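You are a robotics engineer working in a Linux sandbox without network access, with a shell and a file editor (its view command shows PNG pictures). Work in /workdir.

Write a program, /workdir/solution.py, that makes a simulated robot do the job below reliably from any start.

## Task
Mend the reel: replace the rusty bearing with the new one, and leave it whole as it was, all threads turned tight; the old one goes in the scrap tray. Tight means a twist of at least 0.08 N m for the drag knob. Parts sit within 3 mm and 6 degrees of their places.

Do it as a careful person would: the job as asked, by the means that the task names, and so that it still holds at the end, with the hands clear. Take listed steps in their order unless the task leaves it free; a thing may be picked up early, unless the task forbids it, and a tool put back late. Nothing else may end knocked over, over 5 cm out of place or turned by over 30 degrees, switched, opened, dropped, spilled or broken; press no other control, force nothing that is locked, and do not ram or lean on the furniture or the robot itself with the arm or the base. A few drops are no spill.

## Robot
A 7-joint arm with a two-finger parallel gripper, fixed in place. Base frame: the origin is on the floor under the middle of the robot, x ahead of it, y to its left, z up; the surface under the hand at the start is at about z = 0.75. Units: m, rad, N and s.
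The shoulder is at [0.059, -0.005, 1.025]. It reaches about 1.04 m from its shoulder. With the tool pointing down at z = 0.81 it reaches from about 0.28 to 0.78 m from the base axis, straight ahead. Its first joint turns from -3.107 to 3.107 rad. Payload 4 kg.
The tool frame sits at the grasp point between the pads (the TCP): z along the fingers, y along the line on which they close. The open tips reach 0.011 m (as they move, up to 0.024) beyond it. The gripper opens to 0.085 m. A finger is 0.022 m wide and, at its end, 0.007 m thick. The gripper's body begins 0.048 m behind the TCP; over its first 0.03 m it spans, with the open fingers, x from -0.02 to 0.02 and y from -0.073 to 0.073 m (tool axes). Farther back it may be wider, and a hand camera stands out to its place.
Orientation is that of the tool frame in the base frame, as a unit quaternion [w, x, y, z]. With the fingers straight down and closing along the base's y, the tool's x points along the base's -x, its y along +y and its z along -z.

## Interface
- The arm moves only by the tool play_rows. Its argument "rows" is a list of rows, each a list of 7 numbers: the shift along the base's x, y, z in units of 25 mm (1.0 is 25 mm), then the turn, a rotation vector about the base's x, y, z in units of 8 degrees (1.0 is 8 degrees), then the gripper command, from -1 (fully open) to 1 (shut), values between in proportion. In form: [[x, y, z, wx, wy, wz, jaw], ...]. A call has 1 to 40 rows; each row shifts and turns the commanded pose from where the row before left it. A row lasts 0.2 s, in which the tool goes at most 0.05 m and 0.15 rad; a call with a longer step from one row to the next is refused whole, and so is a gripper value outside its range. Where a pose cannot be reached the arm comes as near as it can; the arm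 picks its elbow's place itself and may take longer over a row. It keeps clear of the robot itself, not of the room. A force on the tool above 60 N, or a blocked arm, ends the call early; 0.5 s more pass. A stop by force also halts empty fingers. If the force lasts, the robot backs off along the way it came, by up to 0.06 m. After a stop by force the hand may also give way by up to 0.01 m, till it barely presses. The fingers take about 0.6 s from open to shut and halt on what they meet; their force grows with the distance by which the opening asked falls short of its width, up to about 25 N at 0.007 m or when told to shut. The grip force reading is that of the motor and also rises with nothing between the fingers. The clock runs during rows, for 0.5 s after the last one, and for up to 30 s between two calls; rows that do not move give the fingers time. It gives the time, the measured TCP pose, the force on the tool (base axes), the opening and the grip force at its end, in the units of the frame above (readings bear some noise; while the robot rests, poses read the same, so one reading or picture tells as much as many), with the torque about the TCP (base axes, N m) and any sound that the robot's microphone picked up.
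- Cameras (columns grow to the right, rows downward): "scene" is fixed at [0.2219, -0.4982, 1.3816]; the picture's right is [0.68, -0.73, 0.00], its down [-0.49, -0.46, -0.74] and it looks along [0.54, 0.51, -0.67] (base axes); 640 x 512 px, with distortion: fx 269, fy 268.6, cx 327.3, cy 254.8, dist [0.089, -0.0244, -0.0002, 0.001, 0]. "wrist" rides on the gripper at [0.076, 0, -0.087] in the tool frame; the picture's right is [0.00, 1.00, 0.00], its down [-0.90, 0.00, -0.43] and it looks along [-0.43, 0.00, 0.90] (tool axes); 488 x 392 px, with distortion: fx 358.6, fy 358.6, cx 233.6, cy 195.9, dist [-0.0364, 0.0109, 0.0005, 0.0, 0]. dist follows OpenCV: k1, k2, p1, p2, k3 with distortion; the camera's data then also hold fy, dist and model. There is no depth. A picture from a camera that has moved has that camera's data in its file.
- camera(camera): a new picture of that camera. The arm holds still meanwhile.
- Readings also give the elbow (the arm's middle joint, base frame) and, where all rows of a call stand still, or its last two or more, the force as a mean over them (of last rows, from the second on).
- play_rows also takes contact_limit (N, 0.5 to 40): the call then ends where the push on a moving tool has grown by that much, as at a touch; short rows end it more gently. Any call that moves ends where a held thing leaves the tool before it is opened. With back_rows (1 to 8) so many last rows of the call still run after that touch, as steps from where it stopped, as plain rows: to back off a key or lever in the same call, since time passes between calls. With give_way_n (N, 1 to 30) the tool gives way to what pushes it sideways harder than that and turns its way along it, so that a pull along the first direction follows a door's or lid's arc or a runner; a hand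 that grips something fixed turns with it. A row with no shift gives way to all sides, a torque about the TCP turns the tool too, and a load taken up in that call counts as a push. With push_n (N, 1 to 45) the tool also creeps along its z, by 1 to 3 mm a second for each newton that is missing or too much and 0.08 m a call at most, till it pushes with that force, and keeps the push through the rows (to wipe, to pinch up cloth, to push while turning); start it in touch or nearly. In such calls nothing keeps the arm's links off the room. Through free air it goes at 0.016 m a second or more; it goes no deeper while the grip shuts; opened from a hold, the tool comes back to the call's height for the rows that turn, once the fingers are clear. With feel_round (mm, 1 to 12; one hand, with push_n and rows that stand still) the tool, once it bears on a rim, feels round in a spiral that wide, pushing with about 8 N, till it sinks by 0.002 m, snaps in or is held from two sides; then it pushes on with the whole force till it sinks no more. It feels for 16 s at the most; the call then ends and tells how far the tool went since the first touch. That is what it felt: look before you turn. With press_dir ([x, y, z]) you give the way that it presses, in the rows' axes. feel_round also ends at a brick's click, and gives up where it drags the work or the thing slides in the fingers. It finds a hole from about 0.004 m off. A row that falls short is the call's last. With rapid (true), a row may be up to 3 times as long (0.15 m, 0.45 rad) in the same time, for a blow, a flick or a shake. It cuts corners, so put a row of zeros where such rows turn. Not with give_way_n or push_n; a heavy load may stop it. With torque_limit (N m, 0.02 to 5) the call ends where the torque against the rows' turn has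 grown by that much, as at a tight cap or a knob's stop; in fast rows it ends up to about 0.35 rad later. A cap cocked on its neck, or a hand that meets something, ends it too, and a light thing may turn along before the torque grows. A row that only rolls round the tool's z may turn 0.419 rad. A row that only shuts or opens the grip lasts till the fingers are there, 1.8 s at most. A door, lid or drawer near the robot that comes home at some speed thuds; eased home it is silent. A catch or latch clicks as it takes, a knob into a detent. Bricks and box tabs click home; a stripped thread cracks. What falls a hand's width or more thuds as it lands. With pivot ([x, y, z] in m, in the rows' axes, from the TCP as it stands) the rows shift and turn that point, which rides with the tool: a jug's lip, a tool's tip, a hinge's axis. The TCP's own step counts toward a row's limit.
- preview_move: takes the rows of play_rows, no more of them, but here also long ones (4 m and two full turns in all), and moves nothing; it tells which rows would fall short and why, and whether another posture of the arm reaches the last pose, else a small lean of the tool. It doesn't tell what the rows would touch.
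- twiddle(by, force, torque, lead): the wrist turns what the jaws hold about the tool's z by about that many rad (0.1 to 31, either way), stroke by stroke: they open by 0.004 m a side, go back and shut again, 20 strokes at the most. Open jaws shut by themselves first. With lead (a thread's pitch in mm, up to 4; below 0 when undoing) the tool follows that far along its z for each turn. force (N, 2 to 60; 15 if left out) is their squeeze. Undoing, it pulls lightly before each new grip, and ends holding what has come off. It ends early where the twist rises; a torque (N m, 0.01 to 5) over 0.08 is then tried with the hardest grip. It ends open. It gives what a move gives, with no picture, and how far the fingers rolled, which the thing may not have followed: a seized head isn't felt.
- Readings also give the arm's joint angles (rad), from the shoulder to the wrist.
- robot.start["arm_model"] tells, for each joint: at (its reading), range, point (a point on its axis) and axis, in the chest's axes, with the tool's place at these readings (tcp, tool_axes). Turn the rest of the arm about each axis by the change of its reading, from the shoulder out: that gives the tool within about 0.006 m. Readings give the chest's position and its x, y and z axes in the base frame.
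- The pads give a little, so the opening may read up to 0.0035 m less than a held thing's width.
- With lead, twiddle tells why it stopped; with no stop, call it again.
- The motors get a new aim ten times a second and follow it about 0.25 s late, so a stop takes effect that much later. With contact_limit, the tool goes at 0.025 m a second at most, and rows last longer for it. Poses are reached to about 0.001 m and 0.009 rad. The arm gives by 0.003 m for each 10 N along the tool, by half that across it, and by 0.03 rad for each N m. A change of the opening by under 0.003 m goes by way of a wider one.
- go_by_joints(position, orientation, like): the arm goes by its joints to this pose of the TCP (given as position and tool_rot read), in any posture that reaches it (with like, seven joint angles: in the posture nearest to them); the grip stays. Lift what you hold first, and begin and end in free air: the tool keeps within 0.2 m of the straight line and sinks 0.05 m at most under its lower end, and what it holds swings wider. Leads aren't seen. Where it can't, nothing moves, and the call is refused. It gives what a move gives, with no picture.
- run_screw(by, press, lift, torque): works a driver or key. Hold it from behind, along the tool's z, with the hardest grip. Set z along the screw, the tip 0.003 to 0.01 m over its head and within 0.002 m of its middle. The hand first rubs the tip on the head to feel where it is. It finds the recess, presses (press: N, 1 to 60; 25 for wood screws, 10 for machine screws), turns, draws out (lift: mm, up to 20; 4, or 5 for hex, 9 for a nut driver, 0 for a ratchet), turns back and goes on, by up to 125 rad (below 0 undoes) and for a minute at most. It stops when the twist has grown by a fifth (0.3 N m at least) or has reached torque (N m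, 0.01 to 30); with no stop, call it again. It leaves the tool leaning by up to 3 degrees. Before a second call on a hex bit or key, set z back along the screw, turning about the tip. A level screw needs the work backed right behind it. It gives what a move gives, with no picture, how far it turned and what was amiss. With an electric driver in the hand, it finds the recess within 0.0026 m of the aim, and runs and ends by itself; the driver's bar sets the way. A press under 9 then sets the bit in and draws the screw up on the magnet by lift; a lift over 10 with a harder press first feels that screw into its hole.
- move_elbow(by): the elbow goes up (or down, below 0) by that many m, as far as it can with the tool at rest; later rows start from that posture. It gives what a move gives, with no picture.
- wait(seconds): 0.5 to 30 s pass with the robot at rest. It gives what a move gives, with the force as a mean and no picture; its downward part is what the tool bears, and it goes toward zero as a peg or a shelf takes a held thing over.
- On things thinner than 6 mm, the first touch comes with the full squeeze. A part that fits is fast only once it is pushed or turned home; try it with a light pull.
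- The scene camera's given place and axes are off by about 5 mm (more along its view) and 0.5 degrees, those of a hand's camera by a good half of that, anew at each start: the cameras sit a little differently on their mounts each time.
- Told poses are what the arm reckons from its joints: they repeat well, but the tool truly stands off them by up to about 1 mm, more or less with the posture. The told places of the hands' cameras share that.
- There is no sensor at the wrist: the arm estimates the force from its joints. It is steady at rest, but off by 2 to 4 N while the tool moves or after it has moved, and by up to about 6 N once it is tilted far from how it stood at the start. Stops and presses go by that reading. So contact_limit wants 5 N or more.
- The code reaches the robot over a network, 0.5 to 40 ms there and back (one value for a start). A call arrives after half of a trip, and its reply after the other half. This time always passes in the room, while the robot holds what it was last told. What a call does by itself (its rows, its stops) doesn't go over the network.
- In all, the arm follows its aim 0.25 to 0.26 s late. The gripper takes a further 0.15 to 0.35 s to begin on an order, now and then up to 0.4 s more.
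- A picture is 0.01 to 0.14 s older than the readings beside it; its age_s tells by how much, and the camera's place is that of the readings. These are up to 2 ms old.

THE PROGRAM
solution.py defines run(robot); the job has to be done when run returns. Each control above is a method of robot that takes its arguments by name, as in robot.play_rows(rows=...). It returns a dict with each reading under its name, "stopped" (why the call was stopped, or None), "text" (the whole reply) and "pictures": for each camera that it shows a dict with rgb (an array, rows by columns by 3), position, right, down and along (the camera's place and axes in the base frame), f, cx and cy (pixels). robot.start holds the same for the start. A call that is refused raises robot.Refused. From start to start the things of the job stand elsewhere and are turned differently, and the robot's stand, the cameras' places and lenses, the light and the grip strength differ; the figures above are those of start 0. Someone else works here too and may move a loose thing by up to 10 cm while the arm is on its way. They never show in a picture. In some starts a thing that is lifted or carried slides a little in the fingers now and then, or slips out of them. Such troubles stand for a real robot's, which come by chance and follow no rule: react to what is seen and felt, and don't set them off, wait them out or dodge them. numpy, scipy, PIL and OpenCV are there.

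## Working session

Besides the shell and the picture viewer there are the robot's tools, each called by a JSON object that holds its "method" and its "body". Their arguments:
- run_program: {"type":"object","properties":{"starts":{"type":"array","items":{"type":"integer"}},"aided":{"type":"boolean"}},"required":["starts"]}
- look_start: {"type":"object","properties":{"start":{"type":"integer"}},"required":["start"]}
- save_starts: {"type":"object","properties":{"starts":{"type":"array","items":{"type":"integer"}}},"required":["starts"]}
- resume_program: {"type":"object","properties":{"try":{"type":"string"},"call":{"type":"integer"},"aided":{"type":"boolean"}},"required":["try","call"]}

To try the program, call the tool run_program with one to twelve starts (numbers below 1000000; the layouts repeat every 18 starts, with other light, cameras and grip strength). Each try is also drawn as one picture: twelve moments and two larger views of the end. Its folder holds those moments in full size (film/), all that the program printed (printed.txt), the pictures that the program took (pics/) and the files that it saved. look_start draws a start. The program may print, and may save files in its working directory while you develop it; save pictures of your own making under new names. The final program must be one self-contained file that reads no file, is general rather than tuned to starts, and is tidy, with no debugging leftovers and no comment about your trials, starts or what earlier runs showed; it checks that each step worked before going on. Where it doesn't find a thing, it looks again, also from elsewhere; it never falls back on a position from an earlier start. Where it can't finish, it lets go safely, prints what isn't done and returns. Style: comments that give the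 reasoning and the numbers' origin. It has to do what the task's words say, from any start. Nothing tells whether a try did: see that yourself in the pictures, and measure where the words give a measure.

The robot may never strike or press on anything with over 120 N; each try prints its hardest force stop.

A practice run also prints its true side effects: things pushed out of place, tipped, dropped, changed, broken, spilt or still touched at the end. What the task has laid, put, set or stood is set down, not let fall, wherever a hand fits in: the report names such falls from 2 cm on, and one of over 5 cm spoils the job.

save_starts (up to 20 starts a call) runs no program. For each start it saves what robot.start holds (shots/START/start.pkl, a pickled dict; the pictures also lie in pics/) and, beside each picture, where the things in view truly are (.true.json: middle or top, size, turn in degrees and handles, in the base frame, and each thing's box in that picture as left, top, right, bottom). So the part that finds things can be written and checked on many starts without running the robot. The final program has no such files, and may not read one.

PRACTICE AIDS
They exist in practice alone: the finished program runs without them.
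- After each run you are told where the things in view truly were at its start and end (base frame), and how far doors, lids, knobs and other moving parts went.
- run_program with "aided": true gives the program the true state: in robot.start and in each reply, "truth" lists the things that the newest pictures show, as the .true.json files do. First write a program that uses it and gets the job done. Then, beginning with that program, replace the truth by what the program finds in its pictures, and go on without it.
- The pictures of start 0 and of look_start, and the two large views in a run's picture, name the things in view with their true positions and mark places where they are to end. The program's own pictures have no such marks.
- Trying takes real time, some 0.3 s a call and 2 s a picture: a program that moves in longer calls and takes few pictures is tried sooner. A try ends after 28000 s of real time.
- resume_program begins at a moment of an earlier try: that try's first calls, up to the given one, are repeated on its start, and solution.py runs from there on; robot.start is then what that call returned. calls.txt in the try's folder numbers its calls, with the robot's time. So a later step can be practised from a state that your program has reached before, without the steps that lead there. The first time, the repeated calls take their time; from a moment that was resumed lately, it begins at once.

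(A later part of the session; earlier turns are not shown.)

View /workdir/dev/m1.png

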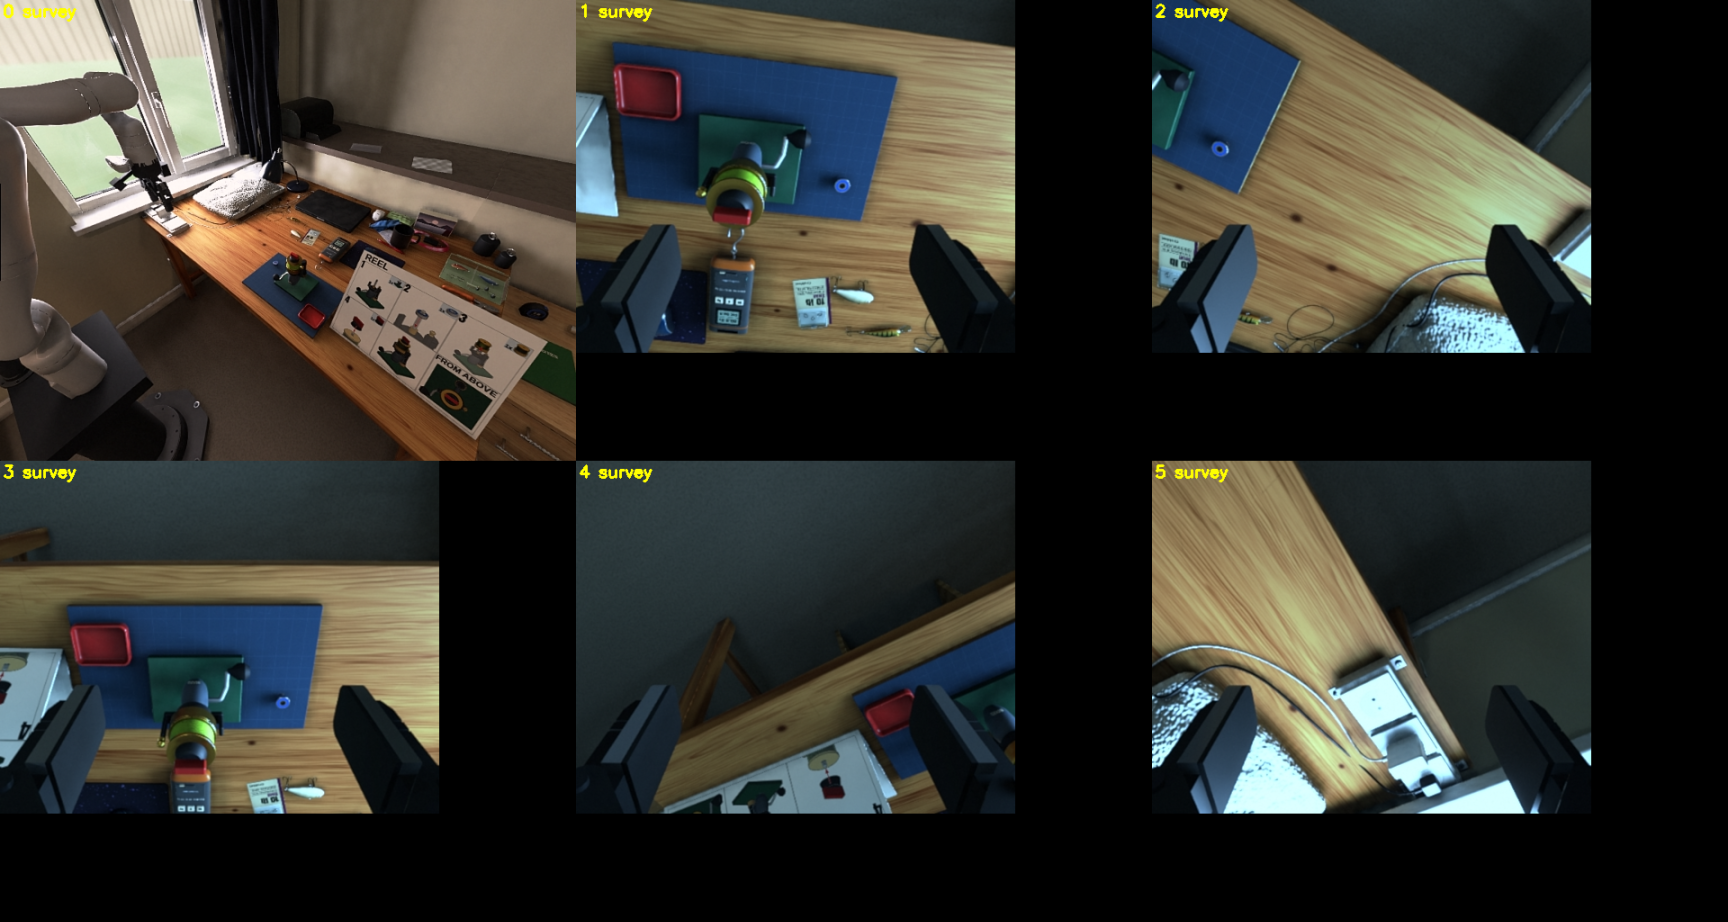

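```bash
cd /workdir && wc -l src/*.py && cat src/a_things.py src/b_vision.py
```

```text
  152 src/a_things.py
  176 src/b_vision.py
  149 src/c_hand.py
  325 src/d_bench.py
  327 src/e_job.py
 1129 total
"""Mend the reel: swap its rusty bearing for the new one and put it together again.

The drag knob and the spool are taken off and stood on the mat, the old bearing is
set down in the tray, and the new bearing, the spool and the knob go on the shaft.
Things are found by fitting their outlines to colour edges in the hand camera's
pictures. Each is looked at afresh just before it is gripped and again in the hand,
because it may have been moved or may have slid.

Lengths are in m and angles in degrees unless a comment says otherwise.
"""
from collections import namedtuple
from contextlib import suppress
from dataclasses import dataclass

import cv2
import numpy as np
from scipy.ndimage import maximum_filter
from scipy.spatial.distance import cdist
from scipy.spatial.transform import Rotation


class Failed(Exception):
    """The job cannot go on."""


class Slipped(Exception):
    """The part is not, or no longer, properly in the hand."""


# ---------------------------------------------------------------- geometry

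def turn(axis, degrees):
    return Rotation.from_euler(axis, degrees, degrees=True).as_matrix()


def nearest(angle, to, period):
    """The angle, give or take whole periods, that lies nearest to another."""
    return angle + period * round((to - angle) / period)


class Pose:
    """A frame: origin p and axes R. Calling it maps its points into the outer frame."""

    def __init__(self, p, R=np.eye(3)):
        self.p, self.R = np.array(p, float), R

    def __call__(self, points):
        return points @ self.R.T + self.p

    def __matmul__(self, inner):
        return Pose(self(inner.p), self.R @ inner.R)

    def inverse(self):
        return Pose(-self.p @ self.R, self.R.T)

    def nudged(self, by):
        """Shifted by by[:3] and turned by the rotation vector by[3:] (rad), in its own axes."""
        return self @ Pose(by[:3], Rotation.from_rotvec(by[3:]).as_matrix())

    @property
    def yaw(self):
        return np.degrees(np.arctan2(self.R[1, 0], self.R[0, 0]))

    @property
    def tilt(self):
        return np.degrees(np.arccos(np.clip(self.R[2, 2], -1, 1)))


def lathe(*profile, sides=60):
    """Points on circles about z, one circle for each (radius, height) in mm."""
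    t = np.arange(sides) * 2 * np.pi / sides
    return np.vstack([np.c_[r * np.cos(t), r * np.sin(t), np.full(sides, z)]
                      for r, z in profile]) / 1000


def block(xs, ys, *profile):
    """Points of a box whose corners, centred at xs and ys, are rounded by the profile (mm)."""
    return np.vstack([lathe(*profile, sides=16) + [x / 1000, y / 1000, 0] for x in xs for y in ys])


def posts(*rows):
    """Upright cylinders (x, y, radius, top), given in mm."""
    return np.array(rows) / 1000


# ---------------------------------------------------------------- the things

# The table's height is the task's; all other sizes are measured on the things themselves.
TABLE = 0.750
MAT = TABLE + 0.010
MAT_HALF = np.array([0.180, 0.110])
TRAY_INSIDE = np.array([0.034, 0.026])      # half sizes
TRAY_FLOOR = 0.004      # above the tray's foot
REEL_BASE = 0.012       # top of the reel's green base, above its foot
PEG = 0.008             # how high the peg holds the new bearing over the mat
SHAFT_TIP = 0.164       # above the reel's foot
PITCH = 0.001           # of the knob's thread
THREAD = 0.006          # how far the knob travels on it

# A convex cloud of points, and the colour that lies just inside or just outside its silhouette.
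Outline = namedtuple("Outline", "points colour inside")


@dataclass(frozen=True, eq=False)
class Thing:
    """Something to be found. Its frame stands on its underside, with z along its axis."""
    name: str
    outlines: tuple     # the first is the one it is searched by
    bulk: np.ndarray    # posts that enclose it, for keeping the hand clear
    period: int         # it looks the same again after this turn; 0 if it is round


@dataclass(frozen=True, eq=False)
class Part(Thing):
    """Something that goes on the shaft."""
    seat: float         # its underside above the reel's foot, when it is in place
    grip: float         # the TCP above its underside, when it is held
    width: float        # the opening that holds it
    clear: float        # the opening with which the fingers pass it


# The reel's origin is under the shaft, and its x points to the stub of rod.
REEL = Thing(
    "reel", (Outline(block((-44, 75), (-70, 70), (0, 0), (0, 11.6)), "green", True),),
    posts((0, 0, 4, 164), (0, 0, 30, 109), (0, 36, 9, 140), (0, -36, 9, 140),   # shaft, rotor
          (55, 0, 14, 112), (-35, 63, 16, 65), (-12, 42, 14, 60),               # rod, crank
          *[(x, y, 23, 12) for x in (-26, 15, 57) for y in (-52, -17, 17, 52)]), 360)
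TRAY = Thing(
    "tray", (Outline(block((-30.2, 30.2), (-23.1, 23.1), (8, 0), (8.7, 16)), "red", True),),
    posts(*[(x, y, 4, 16) for x in range(-36, 37, 8) for y in (-29, 29)],
          *[(x, y, 4, 16) for x in (-37, 37) for y in range(-24, 25, 8)]), 180)

# The knob's x runs along its wing. The finger tips reach 24.5 mm past the TCP, so they
# hold the upper 11 mm of the wing and stay 2 mm over the cone.
KNOB = Part(
    "drag knob",
    (Outline(block((-14.2, 14.2), (-2.3, 2.3), (2.8, 13), (2.8, 23.2), (2, 25.2), (0, 26)),
             "red", True),),
    posts((0, 0, 18, 26)), 180, seat=0.154, grip=0.0395, width=0.010, clear=0.048)
CONE = Outline(lathe((18, 0), (15, 11)), "gold", False)     # shows against the spool
# The spool is held by its flange, so far up the pads that the tips end 3 mm over its skirt.
SPOOL = Part(
    "spool",
    (Outline(lathe((28, 43.8), (28, 47.5)), "gold", True), Outline(lathe((4.15, 48)), "gold", False)),
    posts((0, 0, 29, 48)), 0, seat=0.106, grip=0.041, width=0.053, clear=0.075)
# A bearing is held as deep as the rotor under it allows: the tips end 4 mm below it.
BEARING = dict(bulk=posts((0, 0, 11, 7)), period=0, seat=0.116, grip=0.0205, width=0.021, clear=0.040)
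NEW = Part("new bearing", (Outline(lathe((9.15, 7)), "seal", True),
                           Outline(lathe((6, 7)), "seal", False)), **BEARING)
OLD = Part("old bearing", (Outline(lathe((11, 0), (11, 7)), "rust", True),
                           Outline(lathe((3.9, 7)), "rust", False)), **BEARING)


# ---------------------------------------------------------------- seeing

# Hue, half the width of the hue window, and least saturation. Hue hardly changes with
# the light, while brightness does. The table's wood, at a hue of 24 to 27, is in none.
COLOURS = {"red": (0, 9, 0.45), "rust": (13, 7, 0.45), "gold": (41, 11, 0.5),
           "green": (148, 25, 0.25), "blue": (219, 18, 0.25)}
# How far the hand camera may sit off its told place (m, then rad, in its own axes).
MOUNT_DOUBT = np.array([0.002, 0.002, 0.004, 0.004, 0.004, 0.004])
# How far a fit may shift and turn a thing (m, then rad, in the thing's own axes).
LEVEL = np.array([0.01, 0.01, 0, 0, 0, 0.2])
ANY_HEIGHT = LEVEL + [0, 0, 0.01, 0, 0, 0]
HELD = np.array([0.0007, 0.0003, 0.0012, 0, 0, 0])
SLID = np.array([0, 0.0003, 0.005, 0, 0, 0])
ASKEW = np.array([0.004, 0.0003, 0.005, 0, 0.15, 0])
SWELL = 0.6             # pixels

Fit = namedtuple("Fit", "pose support mount")


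def ramp(value, low, high):
    return np.clip((value - low) / (high - low), 0, 1)


def sample(image, uv):
    uv = uv.astype(np.float32)
    return cv2.remap(image, uv[..., 0], uv[..., 1], cv2.INTER_LINEAR)


class View:
    """A picture with its camera; for the hand camera, also where the fingers were."""

    def __init__(self, picture, mount=None, hand=None, opening=0.0):
        axes = np.array([picture["right"], picture["down"], picture["along"]]).T
        self.camera = Pose(picture["position"], axes).nudged(np.zeros(6) if mount is None else mount)
        self.doubt = MOUNT_DOUBT * (mount is None)
        self.focal = np.array([picture["f"], picture.get("fy", picture["f"])])
        self.middle = np.array([picture["cx"], picture["cy"]])
        self.dist = picture.get("dist", np.zeros(5))
        self.hand, self.opening = hand, opening
        self.rgb = cv2.GaussianBlur(picture["rgb"].astype(np.float32) / 255, (0, 0), 0.6)
        self.size = np.array(self.rgb.shape[1::-1])
        hue, sat, val = cv2.split(cv2.cvtColor(self.rgb, cv2.COLOR_RGB2HSV))
        self.colour = {name: ramp(abs((hue - mid + 180) % 360 - 180), half + 2, half - 2)
                       * ramp(sat, least - 0.08, least + 0.08) * ramp(val, 0.03, 0.07)
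                       for name, (mid, half, least) in COLOURS.items()}
        # The bearing's seal has the mat's hue, but is either purer or much stronger.
        blue = self.colour["blue"]
        mat = blue >= min(0.5, blue.max())
        stronger, brighter = (v / (float(np.median(v[mat])) + 1e-3) for v in (sat * val, val))
        self.colour["seal"] = blue * np.maximum(ramp(sat, 0.55, 0.7), ramp(stronger, 1.4, 1.9))
        # Paper is as grey as the floor, but brighter.
        self.colour["pale"] = ramp(sat, 0.35, 0.25) * ramp(brighter, 1.1, 1.4)

    def project(self, points, camera=None):
        q = (camera or self.camera).inverse()(points)
        x, y = (q[:, :2] / np.maximum(q[:, 2:], 1e-3)).T
        k1, k2, p1, p2, k3 = self.dist
        r2 = np.minimum(x * x + y * y, 2.5)     # past the corners the polynomial would fold back
        gain = 1 + r2 * (k1 + r2 * (k2 + r2 * k3))
        return np.c_[x * gain + 2 * p1 * x * y + p2 * (r2 + 2 * x * x),
                     y * gain + 2 * p2 * x * y + p1 * (r2 + 2 * y * y)] * self.focal + self.middle

    def shows(self, points):
        """Which points lie in the picture and not behind a finger."""
        uv = self.project(points)
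        shown = (uv > 2).all(1) & (uv < self.size - 3).all(1)
        if self.hand:
            eye, q = self.hand.inverse()(self.camera.p), self.hand.inverse()(points)
            for x in (-0.012, 0, 0.012):    # where each ray crosses the fingers' 22 mm width
                share = np.clip((x - eye[0]) / np.maximum(q[:, 0] - eye[0], 1e-6), 0, 1)
                cross = eye + share[:, None] * (q - eye)
                shown &= ~((abs(cross[:, 0]) < 0.0125) & (cross[:, 2] > -finger_reach(self.opening))
                           & (abs(cross[:, 1]) > self.opening / 2 - 0.001))
        return shown

    def plan(self, colour, centre, span, cell, z):
        """A colour as seen from straight above in the plane at z, and the cells' places."""
        steps = np.arange(-span, span, cell)
        xy = np.stack(np.meshgrid(centre[0] + steps, centre[1] + steps), axis=-1)
        points = np.c_[xy.reshape(-1, 2), np.full(len(steps) ** 2, z)]
        seen = sample(self.colour[colour], self.project(points).reshape(xy.shape))
        return seen * self.shows(points).reshape(seen.shape), xy


def edges(view, camera, outline, pose, reach):
    """Match an outline's silhouette to colour edges up to reach pixels across it.

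    Gives the matched points (in the thing's frame), the silhouette's outward normals
    there, the edges' pixels, and how many of the points tried could have been seen.
    """
    uv = view.project(pose(outline.points), camera)
    a = cv2.convexHull(uv.astype(np.float32), returnPoints=False)[:, 0]
    b = np.roll(a, -1)
    length = np.linalg.norm(uv[b] - uv[a], axis=1) + 1e-9
    end = np.cumsum(length)
    count = int(np.clip(end[-1] / 3, 24, 120))
    along = (np.arange(count) + 0.5) * end[-1] / count
    k = np.searchsorted(end, along)
    share = ((end[k] - along) / length[k])[:, None]
    points = outline.points[a[k]] * share + outline.points[b[k]] * (1 - share)
    normal = (uv[b] - uv[a])[k, ::-1] * [1, -1] / length[k, None]
    uv = view.project(pose(points), camera)

    # The colour class tells which edge is meant; the plain gradient places it.
    reach = min(reach, max(2, end[-1] // 18))       # stay off a small outline's far side
    across = np.arange(-reach - 3, reach + 3.1, 0.5)
    lines = uv[:, None] + normal[:, None] * across[:, None]
    rgb, member = sample(view.rgb, lines), sample(view.colour[outline.colour], lines)
    gradient = np.linalg.norm(rgb[:, 5:-3] - rgb[:, 3:-5], axis=2)
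    drop = (member[:, :-8] - member[:, 8:]) * (1 if outline.inside else -1)
    across = across[4:-4]
    peak = np.argmax(gradient * np.maximum(drop, 0) * np.exp(-0.5 * (across / reach) ** 2), axis=1)
    weight = (abs(across - across[peak, None]) < 1.1) * gradient ** 2 + 1e-12
    target = uv + normal * (weight @ across / weight.sum(1))[:, None]
    shown = view.shows(pose(points))
    found = shown & (drop[np.arange(count), peak] > 0.5)
    return points[found], normal[found], target[found], max(shown.sum(), count / 2)


def fit(views, outlines, pose, spread):
    """Move a thing, and the camera if its mount is in doubt, till outlines and edges agree.

    The support is the share of each outline that ends within 1.5 pixels of an edge.
    """
    # Blur and glare push an edge in or out all round, so each outline may swell a little too.
    scale = np.r_[spread, views[0].doubt, np.full(len(outlines), SWELL)]
    basis = np.diag(scale)[scale > 0]
    x = np.zeros(len(basis))        # the unknowns, in units of their spread

    def placed(x):
        change = x @ basis
        return pose.nudged(change[:6]), [view.camera.nudged(change[6:12]) for view in views]

    def misses(x):
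        moved, cameras = placed(x)
        return [((view.project(moved(points), camera) - target) * normal).sum(1) + swell
                for view, camera, row in zip(views, cameras, matches)
                for (points, normal, target, _), swell in zip(row, (x @ basis)[12:])]

    for reach in (14, 8, 5, 3, 2):
        moved, cameras = placed(x)
        matches = [[edges(view, camera, outline, moved, reach) for outline in outlines]
                   for view, camera in zip(views, cameras)]
        miss = np.concatenate(misses(x))
        slope = np.array([np.concatenate(misses(x + step)) - miss
                          for step in 1e-3 * np.eye(len(x))]).T / 1e-3
        step = np.zeros(len(x))
        for _ in range(8):
            # Cauchy weights shed false edges; some six neighbours err alike and count as one.
            weighted = slope.T / ((reach / 4) ** 2 + (miss + slope @ step) ** 2) / 6
            step = -np.linalg.solve(weighted @ slope + np.eye(len(x)), weighted @ miss + x)
        x = x + step
    tried = [match[3] for row in matches for match in row]
    support = [(abs(miss) < 1.5).sum() / count for miss, count in zip(misses(x), tried)]
    return Fit(placed(x)[0], np.reshape(support, (len(views), -1)).mean(0), (x @ basis)[6:12])


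def candidates(view, thing, centre, span):
    """The likeliest upright poses: where the thing's colour fills its top and stops at its edge."""
    outline = thing.outlines[0]
    cell = np.ptp(outline.points[:, :2], axis=0).max() / 22
    seen, xy = view.plan(outline.colour, centre, span, cell, MAT + outline.points[:, 2].max())
    yaws = np.arange(0, max(thing.period, 1), 10)
    scores = []
    for yaw in yaws:
        corners = (outline.points @ turn("z", yaw).T)[:, :2] / cell + 22
        top = np.zeros((45, 45), np.float32)
        cv2.fillConvexPoly(top, cv2.convexHull(np.round(corners * 16).astype(np.int32)), 1, shift=4)
        band = cv2.dilate(top, np.ones((7, 7))) - top
        scores.append(cv2.filter2D(seen, -1, top / top.sum() - band / band.sum()))
    scores = np.array(scores)
    peaks = np.argwhere((scores == maximum_filter(scores, (3, 9, 9), mode="wrap")) & (scores > 0.15))
    peaks = sorted(peaks, key=lambda peak: -scores[tuple(peak)])[:6]
    return [Pose([*xy[row, column], MAT], turn("z", yaws[k])) for k, row, column in peaks]
```

```bash
cd /workdir && cat src/c_hand.py src/d_bench.py
```

```text
# ---------------------------------------------------------------- the arm

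# The hand frame is the tool frame turned over: z up the fingers, the camera toward -x.
OVER = np.diag([-1.0, 1.0, -1.0])
SHOULDER = np.array([0.059, -0.005, 1.025])
WIDE = 0.085
MARGIN = 0.014          # kept between the hand and all else while travelling
SAG = 0.012             # more under a carried part, which may slide down in the fingers


def finger_reach(opening):
    """How far the tips stand past the TCP; they swing forward as they close."""
    return np.interp(opening, (0.025, 0.055, WIDE), (0.0245, 0.0195, 0.011))


def hand_points(opening, part=None, in_hand=None):
    """Points on the underside of the hand and of a part that it holds, in the hand frame."""
    half = max(opening, part.width if part else 0) / 2
    slabs = [(-0.011, 0.011, half, half + 0.011, -finger_reach(2 * half)),  # finger tips
             (-0.012, 0.012, half, half + 0.020, 0.0),                      # finger links
             (-0.014, 0.014, half, half + 0.034, 0.02),
             (-0.020, 0.020, 0, 0.073, 0.045),                              # knuckles
             (-0.097, 0.057, 0, 0.020, 0.08)]                               # camera and its mount
    points = np.array([(x, side * y, z) for x0, x1, y0, y1, z in slabs for side in (-1, 1)
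                       for x in np.linspace(x0, x1, int((x1 - x0) / 0.015) + 2)
                       for y in np.linspace(y0, y1, int((y1 - y0) / 0.015) + 2)])
    points = np.vstack([points, lathe((38, 85), (46, 140), sides=16)])      # palm and wrist
    if not part:
        return points
    radius, height = part.bulk[0, 2:] * 1000
    return np.vstack([points, in_hand(lathe((radius, 0), (radius / 2, 0), (radius, height), sides=12))])


def bearing_of(xy):
    """The direction from the shoulder to a place."""
    return np.degrees(np.arctan2(xy[1] - SHOULDER[1], xy[0] - SHOULDER[0]))


def ceiling(xy):
    """The highest TCP with the fingers down, 10 mm short of a straight arm.

    Of the arm's reach, 0.735 m lie between shoulder and wrist, and 0.31 m hang below that.
    """
    out = np.linalg.norm(xy - SHOULDER[:2], axis=-1)
    return SHOULDER[2] + np.sqrt(np.maximum(0.735 ** 2 - out ** 2, 0)) - 0.31 - 0.01


def middle_yaw(xy):
    """The yaw at which the last joint is in the middle of its range."""
    return bearing_of(xy) + 180


def yaws_at(xy, yaw, period):
    """The yaws, whole periods off the given one, that leave the last joint 20 degrees to spare."""
    middle = middle_yaw(xy)
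    return [y for y in nearest(yaw, middle, period) + period * np.arange(-12, 13) if abs(y - middle) <= 155]


class Arm:
    """Turns wanted poses into rows, and so has to keep track of the commanded pose."""

    def __init__(self, robot):
        self.robot = robot
        self.opening = WIDE
        self.adopt(robot.start)

    @property
    def hand(self):
        """The measured hand frame."""
        w, x, y, z = self.reading["tool_rot"]
        return Pose(self.reading["position"], Rotation.from_quat([x, y, z, w]).as_matrix() @ OVER)

    @property
    def state(self):
        """The commanded x, y, z, yaw and pitch."""
        return np.r_[self.aim.p, self.yaw, self.pitch]

    def adopt(self, reading):
        """After a stop, rows go on from where the tool is."""
        self.reading = reading
        self.aim = self.hand
        R = self.aim.R
        wound = middle_yaw(self.aim.p) + np.degrees(reading["joint angles"][6])
        self.yaw = nearest(np.degrees(np.arctan2(-R[0, 1], R[1, 1])), wound, 360)
        self.pitch = np.degrees(np.arctan2(-R[2, 0], R[2, 2]))

    def swing_to(self, xy, z, yaw):
        """Go by the joints into the plain elbow-up posture that all later rows rely on."""
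        x, y, k, w = Rotation.from_matrix(turn("z", yaw) @ OVER).as_quat().tolist()
        like = [-np.radians(bearing_of(xy)), 0.5, 0, 1.2, 0, 1.4, np.radians(yaw - middle_yaw(xy))]
        self.adopt(self.robot.go_by_joints(position=[float(v) for v in (*xy, z)],
                                           orientation=[w, x, y, k], like=[float(q) for q in like]))

    def go(self, *legs, **guards):
        """Play legs one after another, and tell whether all of them ran to their end.

        A leg is a dict of what changes (xy, z, yaw, pitch, opening), and may limit the
        step of its rows.
        """
        rows = []
        start = state = self.state
        if not np.allclose(self.aim.R, turn("ZY", state[3:]), rtol=0, atol=1e-6):
            legs = ({}, *legs)      # a first row takes out the lean left by a stop
        for leg in legs:
            goal = np.r_[leg.get("xy", state[:2]), leg.get("z", state[2]),
                         leg.get("yaw", state[3]), leg.get("pitch", state[4])]
            self.opening = leg.get("opening", self.opening)
            change = goal - state
            rolls_only = not change[[0, 1, 2, 4]].any() and goal[4] == 0
            count = max(np.linalg.norm(change[:3]) / leg.get("step", 0.04),
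                        np.linalg.norm(change[3:]) / (22.5 if rolls_only else 8))
            for pose in np.linspace(state, goal, max(1, int(np.ceil(count - 1e-6))) + 1)[1:]:
                aim = Pose(pose[:3], turn("ZY", pose[3:]))
                twist = Rotation.from_matrix(aim.R @ self.aim.R.T).as_rotvec(degrees=True)
                row = np.r_[(aim.p - self.aim.p) / 0.025, twist / 8, 1 - 2 * self.opening / WIDE]
                rows.append(row.round(7).tolist())
                self.aim = aim
            state = goal
        self.yaw, self.pitch = state[3:]
        for first in range(0, len(rows), 40):
            self.reading = self.robot.play_rows(rows=rows[first:first + 40], **guards)
            text = self.reading["text"]
            if self.reading["stopped"] or "stopped" in text or "out of reach" in text:
                self.adopt(self.reading)
                if "row's line" in text:    # after a touch, only what was moving is taken from the tool
                    state = np.where(abs(state - start) > 1e-9, self.state, state)
                    self.aim, (self.yaw, self.pitch) = Pose(state[:3], turn("ZY", state[3:])), state[3:]
                if "left the tool" in text:
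                    raise Slipped
                return False
        return True

    def trim(self):
        """In free air, learn how the commanded pose has drifted from its record.

        Poses scatter by half a millimetre from move to move, so only a third is believed.
        """
        off = self.aim.inverse() @ self.hand
        self.aim = self.aim.nudged(np.r_[off.p, Rotation.from_matrix(off.R).as_rotvec()] / 3)

    def lower(self, z, force=6):
        """Go down to z, slower for the last 12 mm; tell whether nothing was touched."""
        near = min(self.aim.p[2], z + 0.012)
        return self.go(dict(z=near, step=0.005), dict(z=z, step=0.0025), contact_limit=force)

    def rest(self, seconds):
        self.reading = self.robot.wait(seconds=seconds)


# ---------------------------------------------------------------- the bench

def lifted(outline, z):
    return outline._replace(points=outline.points + [0, 0, z])


def within(frame, xy, half):
    """Whether a place lies in the rectangle of these half sizes about a frame."""
    return bool((abs(frame.inverse()(np.r_[xy[:2], frame.p[2]])[:2]) < half).all())


def alike(thing, pose, other, shift, angle=6):
    """Whether two poses of a thing agree to within that shift and angle."""
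    change = other.inverse() @ pose
    turned = thing.period and change.yaw - nearest(0, change.yaw, thing.period)
    return np.linalg.norm(change.p[:2]) < shift and abs(turned) < angle


class Bench:
    """What is known of where things are; looks for them and moves the hand among them."""

    def __init__(self, robot):
        self.robot = robot
        self.arm = Arm(robot)
        self.mount = None               # the hand camera's offset, once calibrated
        self.mat = None
        self.tall = np.zeros((0, 4))    # posts around whatever stands up beside the mat
        self.at = {}                    # loose things, in the base frame
        self.on_shaft = {part: Pose([0, 0, part.seat]) for part in (OLD, SPOOL, KNOB)}
        self.held, self.in_hand = None, None

    def where(self, thing):
        """A thing's pose as last known, or None."""
        return self.at[REEL] @ self.on_shaft[thing] if thing in self.on_shaft else self.at.get(thing)

    def forget(self, thing):
        self.at.pop(thing, None)
        self.on_shaft.pop(thing, None)

    # ---- keeping clear

    def obstacles(self, without=None):
        found = [self.tall]
        for thing in {*self.at, *self.on_shaft} - {without}:
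            pose, (x, y, radius, height) = self.where(thing), thing.bulk.T
            middle = pose(np.c_[x, y, height / 2])
            sin, cos = np.sin(np.radians(pose.tilt)), abs(pose.R[2, 2])
            found.append(np.c_[middle[:, :2], radius + sin * height / 4,
                               middle[:, 2] + cos * height / 2 + sin * radius])
        return np.vstack(found)

    def body(self, opening):
        return hand_points(opening, self.held, self.in_hand)

    @staticmethod
    def room(points, obstacles):
        """The least gap, sideways or upward, between points and posts."""
        sideways = cdist(points[:, :2], obstacles[:, :2]) - obstacles[:, 2]
        return np.maximum(sideways, points[:, 2:] - obstacles[:, 3]).min()

    @staticmethod
    def floor(body, obstacles, xy, yaw, margin=MARGIN):
        """The lowest TCP height at which the body passes over the posts and the mat."""
        points = Pose([*xy, 0], turn("z", yaw))(body)
        over = cdist(points[:, :2], obstacles[:, :2]) - obstacles[:, 2] < margin
        return (np.where(over, obstacles[:, 3], MAT) - points[:, 2:]).max() + margin

    def route(self, xy, yaw, z, opening):
        """Legs that rise, pass over all that stands in the way, and sink toward z as far as is free.

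        Far out the arm cannot rise over everything, so the hand may have to turn before
        or after it crosses, or over the reel; failing that, it passes closer by.
        """
        arm = self.arm
        body, obstacles = self.body(max(opening, arm.opening)), self.obstacles()
        here, there, hub = np.r_[arm.aim.p[:2], arm.yaw], np.r_[xy, yaw], self.at[REEL].p[:2]
        for margin in (MARGIN, MARGIN / 2, 0):
            for via in ([], [(*here[:2], yaw)], [(*xy, here[2])], [(*hub, here[2]), (*hub, yaw)]):
                stops = np.array([here, *via, there])
                way = np.vstack([here] + [
                    np.linspace(a, b, 2 + int(max(abs(b - a) / [0.025, 0.025, 7.5])))[1:]
                    for a, b in zip(stops, stops[1:])])
                need = np.array([self.floor(body, obstacles, p[:2], p[2], margin) for p in way])
                wish = np.maximum(z, need + (SAG if self.held else 0))
                height = np.linspace(max(wish.max(), arm.aim.p[2]), wish.max(), len(way))
                height = np.minimum(height, ceiling(way[:, :2]))
                if (height >= need).all():
                    legs = [dict(xy=p[:2], yaw=p[2], z=h, pitch=0, opening=opening)
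                            for p, h in zip(way, height)]
                    return [dict(z=height[0]), *legs[1:], dict(z=min(wish[-1], height[-1]))]
        raise Failed("there is no free way to the next place")

    def travel(self, xy, yaw, z, opening=None):
        arrived = self.arm.go(*self.route(xy, yaw, z, self.arm.opening if opening is None else opening))
        self.check_held()
        if not arrived:
            raise Failed("the arm was stopped on its way")
        self.arm.trim()

    # ---- the part in the hand

    def check_held(self):
        if self.held and self.arm.reading["opening"] < self.held.width - 0.006:
            raise Slipped

    def feel(self, view):
        """See where the part sits in the fingers now.

        If it slides, it mostly slides straight down. The camera can hardly tell that from a
        shift toward itself, so a larger shift or a tilt is only believed if it fits far better.
        """
        def best(pose, steps, spread):
            return max((fit([view], self.held.outlines, pose @ Pose(step), spread) for step in steps),
                       key=lambda result: round(result.support.mean(), 1))

        before = view.hand @ self.in_hand
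        result = best(before, [(0, 0, z) for z in (0, -0.005, -0.01)], SLID)
        if result.support.mean() < 0.7:
            askew = best(result.pose, [(x, 0, 0) for x in (0, -0.005, 0.005)], ASKEW)
            if askew.support.mean() > result.support.mean() + 0.2:
                result = askew
        elif np.linalg.norm(result.pose.p - before.p) < 0.003:
            result = best(before, [(0, 0, 0)], HELD)
        if result.support.mean() > 0.3:
            self.in_hand = view.hand.inverse() @ result.pose
            self.in_hand.p[1] = 0       # the fingers centre it

    # ---- finding things

    def look(self):
        picture = self.robot.camera(camera="wrist")["pictures"]["wrist"]
        view = View(picture, self.mount, self.arm.hand, self.arm.reading["opening"])
        if self.held:
            self.feel(view)
        return view

    def outlines(self, thing):
        """A thing's outlines; the reel's include what shows of the parts on it."""
        if thing is not REEL:
            return thing.outlines
        shown = [part for part in (SPOOL, NEW, OLD) if part in self.on_shaft][:1]
        extra = [lifted(part.outlines[0], part.seat) for part in shown]
        if KNOB in self.on_shaft:
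            extra.append(lifted(CONE, self.on_shaft[KNOB].p[2]))
        return (*REEL.outlines, *extra)

    def ground(self, thing, xy):
        """The height of what a thing at this place stands on."""
        if isinstance(thing, Part):
            if TRAY in self.at and within(self.at[TRAY], xy, TRAY_INSIDE):
                return self.at[TRAY].p[2] + TRAY_FLOOR
            if within(self.at[REEL] @ Pose([0.0155, 0, 0]), xy, (0.0595, 0.07)):
                return self.at[REEL].p[2] + REEL_BASE
        return MAT if self.mat is None or within(self.mat, xy, MAT_HALF) else TABLE

    def screened(self, view, point):
        """Whether the leaflet stands in this line of sight; it bears pictures of the parts."""
        return len(self.tall) and self.room(np.linspace(view.camera.p, point, 50), self.tall) < 0.005

    def match(self, view, thing):
        """The pose that fits the picture best, if any fits; first tried is where the thing was."""
        def plain(result):      # the reel hides half of its base, and the hand may hide the rest of it
            return result.support[0] - 0.3 if thing is REEL else min(result.support[0], result.support.mean()) - 0.5

        outlines, before = self.outlines(thing), self.where(thing)
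        fits = [fit([view], outlines, before, ANY_HEIGHT)] if before else []
        if not fits or plain(fits[0]) < 0.15:
            depth = view.camera.p[2] - MAT
            centre = view.camera(np.array([0, 0, -depth / view.camera.R[2, 2]]))
            starts = candidates(view, thing, centre, depth)
            if isinstance(thing, Part):
                starts = [start for start in starts
                          if within(self.at[REEL], start.p, 0.33) and not self.screened(view, start.p)]
                starts += [self.at[REEL] @ Pose([0, 0, thing.seat], turn("z", yaw))
                           for yaw in range(0, max(thing.period, 1), 30)]
            elif thing is REEL and self.mount is not None:  # its bare base has no front or back
                starts = [start for start in starts if start.R[:, 0] @ before.R[:, 0] > 0]
            fits += [fit([view], outlines, start, ANY_HEIGHT) for start in starts]
        fits = [result for result in fits if plain(result) > 0]
        return max(fits, key=lambda result: result.support.sum()).pose if fits else None

    def find(self, view, thing):
        """Look for a thing in a picture; note its pose and tell whether it is there."""
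        if thing in self.on_shaft and not self.find(view, REEL):
            return False
        pose, before = self.match(view, thing), self.where(thing)
        if not pose:
            return False
        if isinstance(thing, Part):
            local = self.at[REEL].inverse() @ pose
            if np.linalg.norm(local.p[:2]) < 0.005 and local.p[2] > thing.seat - 0.01:
                # A knob that was not left there cannot have screwed itself down.
                z = self.on_shaft[thing].p[2] if thing in self.on_shaft else thing.seat + THREAD * (thing is KNOB)
                self.forget(thing)
                self.on_shaft[thing] = Pose([0, 0, z if abs(z - local.p[2]) < 0.005 else local.p[2]], local.R)
                return True
        # Size alone gives the height to a millimetre or two; what it stands on gives it better.
        levels = [self.ground(thing, pose.p)] + [MAT + PEG] * (thing is NEW)
        level = min(levels, key=lambda z: abs(z - pose.p[2]))
        if abs(level - pose.p[2]) < 0.005 or not isinstance(thing, Part):
            pose = fit([view], self.outlines(thing), Pose([*pose.p[:2], level], pose.R), LEVEL).pose
        if thing is REEL and self.mount is not None and alike(thing, pose, before, 0.0025, 1.5):
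            return True     # one picture of its base is too coarse to better the calibration
        self.forget(thing)
        self.at[thing] = pose
        return True

    def overlook(self, xy):
        """TCP place, yaw and height from which the camera takes in all of the mat around xy."""
        away = bearing_of(xy)
        spot = xy - 0.1 * turn("z", away)[:2, 0]
        return spot, away + 30, min(1.1, ceiling(spot))

    def views(self):
        """Pictures of the bench from ever farther around the reel, taken as they are asked for."""
        centre, here = self.at[REEL].p[:2], self.arm.aim.p[:2]
        self.travel(here, self.arm.yaw, min(1.0, ceiling(here)))
        yield self.look()
        self.travel(*self.overlook(centre))
        yield self.look()
        for radius in (0.1, 0.24):
            for angle in range(0, 360, 60):
                xy = centre + radius * turn("z", bearing_of(centre) + angle)[:2, 0]
                yaw = min(yaws_at(xy, self.work_yaw(), 90), key=lambda y: abs(y - self.work_yaw()))
                top = min(1.05, ceiling(xy))
                if (top > max(0.92, self.floor(self.body(WIDE), self.obstacles(), xy, yaw))
                        and np.linalg.norm(xy) > 0.3):
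                    self.travel(xy, yaw, top)
                    yield self.look()

    def search(self, thing, views=None):
        if not any(self.find(view, thing) for view in views or self.views()):
            raise Failed(f"the {thing.name} is nowhere to be seen")

    def approach(self, thing, plan, opening=None):
        """Go to where plan() says and look, until the thing is seen where the plan took it to be."""
        views = self.views()    # each search goes on from the last, past whatever misled that one
        for _ in range(6):
            before = self.where(thing)
            self.travel(*plan(), opening)
            if not self.find(self.look(), thing):
                self.search(thing, views)
            elif alike(thing, self.where(thing), before, 0.006):
                self.travel(*plan())
                return
        raise Failed(f"the {thing.name} cannot be located well enough")

    def work_yaw(self):
        """The fingers close across the rotor's arms; if it can, the camera takes the crank's side."""
        reel = self.at[REEL]
        return (yaws_at(reel.p, reel.yaw + 270, 360) or yaws_at(reel.p, reel.yaw + 90, 360))[0]

    # ---- getting to know the bench

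    def find_reel(self):
        """Try what the fixed camera suggests, then sweep the table with the hand camera."""
        scene = View(self.robot.camera(camera="scene")["pictures"]["scene"])
        hints = [pose.p[:2] for pose in candidates(scene, REEL, (0.4, 0), 0.7)[:1]]
        hints += [SHOULDER[:2] + 0.58 * turn("z", angle)[:2, 0] for angle in (0, -30, -60, 30, 60)]
        for hint in hints:
            spot, yaw, z = self.overlook(hint)
            try:
                self.arm.swing_to(spot, z, yaw)
            except self.robot.Refused:
                continue
            view = self.look()
            if self.find(view, REEL):
                return view
        raise Failed("the reel is nowhere to be seen")

    def calibrate(self):
        """Find the shaft and the hand camera's mount together, from four sides.

        The camera's error turns with the hand while the reel stays, which parts the two.
        """
        for _ in range(3):
            axis = self.at[REEL].p[:2]
            first = middle_yaw(axis) - 135
            self.travel(axis, first, MAT + 0.225)
            views = []
            for yaw in first + np.arange(0, 360, 90):
                self.arm.go(dict(yaw=yaw))
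                views.append(self.look())
            result = fit(views, self.outlines(REEL), self.at[REEL], LEVEL)
            if result.support.min() > 0.4:
                self.at[REEL], self.mount = result.pose, result.mount
                for view in views:
                    view.camera, view.doubt = view.camera.nudged(self.mount), np.zeros(6)
                return views
            self.search(REEL)
        raise Failed("the reel does not look as it should")

    def chart(self, views):
        """Note where the mat lies, and the large pale things beside it: the leaflet stands there."""
        centre, cell = self.at[REEL].p, 0.004

        def patches(colour, z):
            plans = [view.plan(colour, centre, 0.4, cell, z) for view in views]
            mask = (np.max([seen for seen, _ in plans], axis=0) > 0.5).astype(np.uint8)
            count, labels = cv2.connectedComponents(cv2.morphologyEx(mask, cv2.MORPH_OPEN, np.ones((3, 3))))
            return [plans[0][1][labels == k] for k in range(1, count)]

        cells = max(patches("blue", MAT), key=len, default=None)
        if cells is None:
            raise Failed("the mat cannot be seen")
        middle, (across, along), angle = cv2.minAreaRect(cells.astype(np.float32))
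        self.mat = Pose([*middle, MAT], turn("z", angle + 90 * (along > across)))
        # What is pale on the robot's side of the mat is the floor, seen past the table's edge.
        front = self.mat.R[:2, 1] * np.sign(self.mat.inverse()(SHOULDER)[1])
        pale = [xy for patch in patches("pale", TABLE) if len(patch) * cell ** 2 > 0.004 for xy in patch
                if not within(self.mat, xy, MAT_HALF + 0.005) and (xy - middle) @ front < MAT_HALF[1] + 0.02]
        # Posts on a 12 mm grid, as high as the leaflet.
        self.tall = np.array([(*xy, 0.004, TABLE + 0.265) for xy in
                              np.unique(np.round(np.reshape(pale, (-1, 2)) / 0.012), axis=0) * 0.012]).reshape(-1, 4)

    def survey(self):
        overview = self.find_reel()
        views = [overview] + self.calibrate()
        overview.camera, overview.doubt = overview.camera.nudged(self.mount), np.zeros(6)
        self.chart(views)
        for thing in (TRAY, NEW, KNOB):
            if not any(self.find(view, thing) for view in reversed(views)):
                self.search(thing)
```

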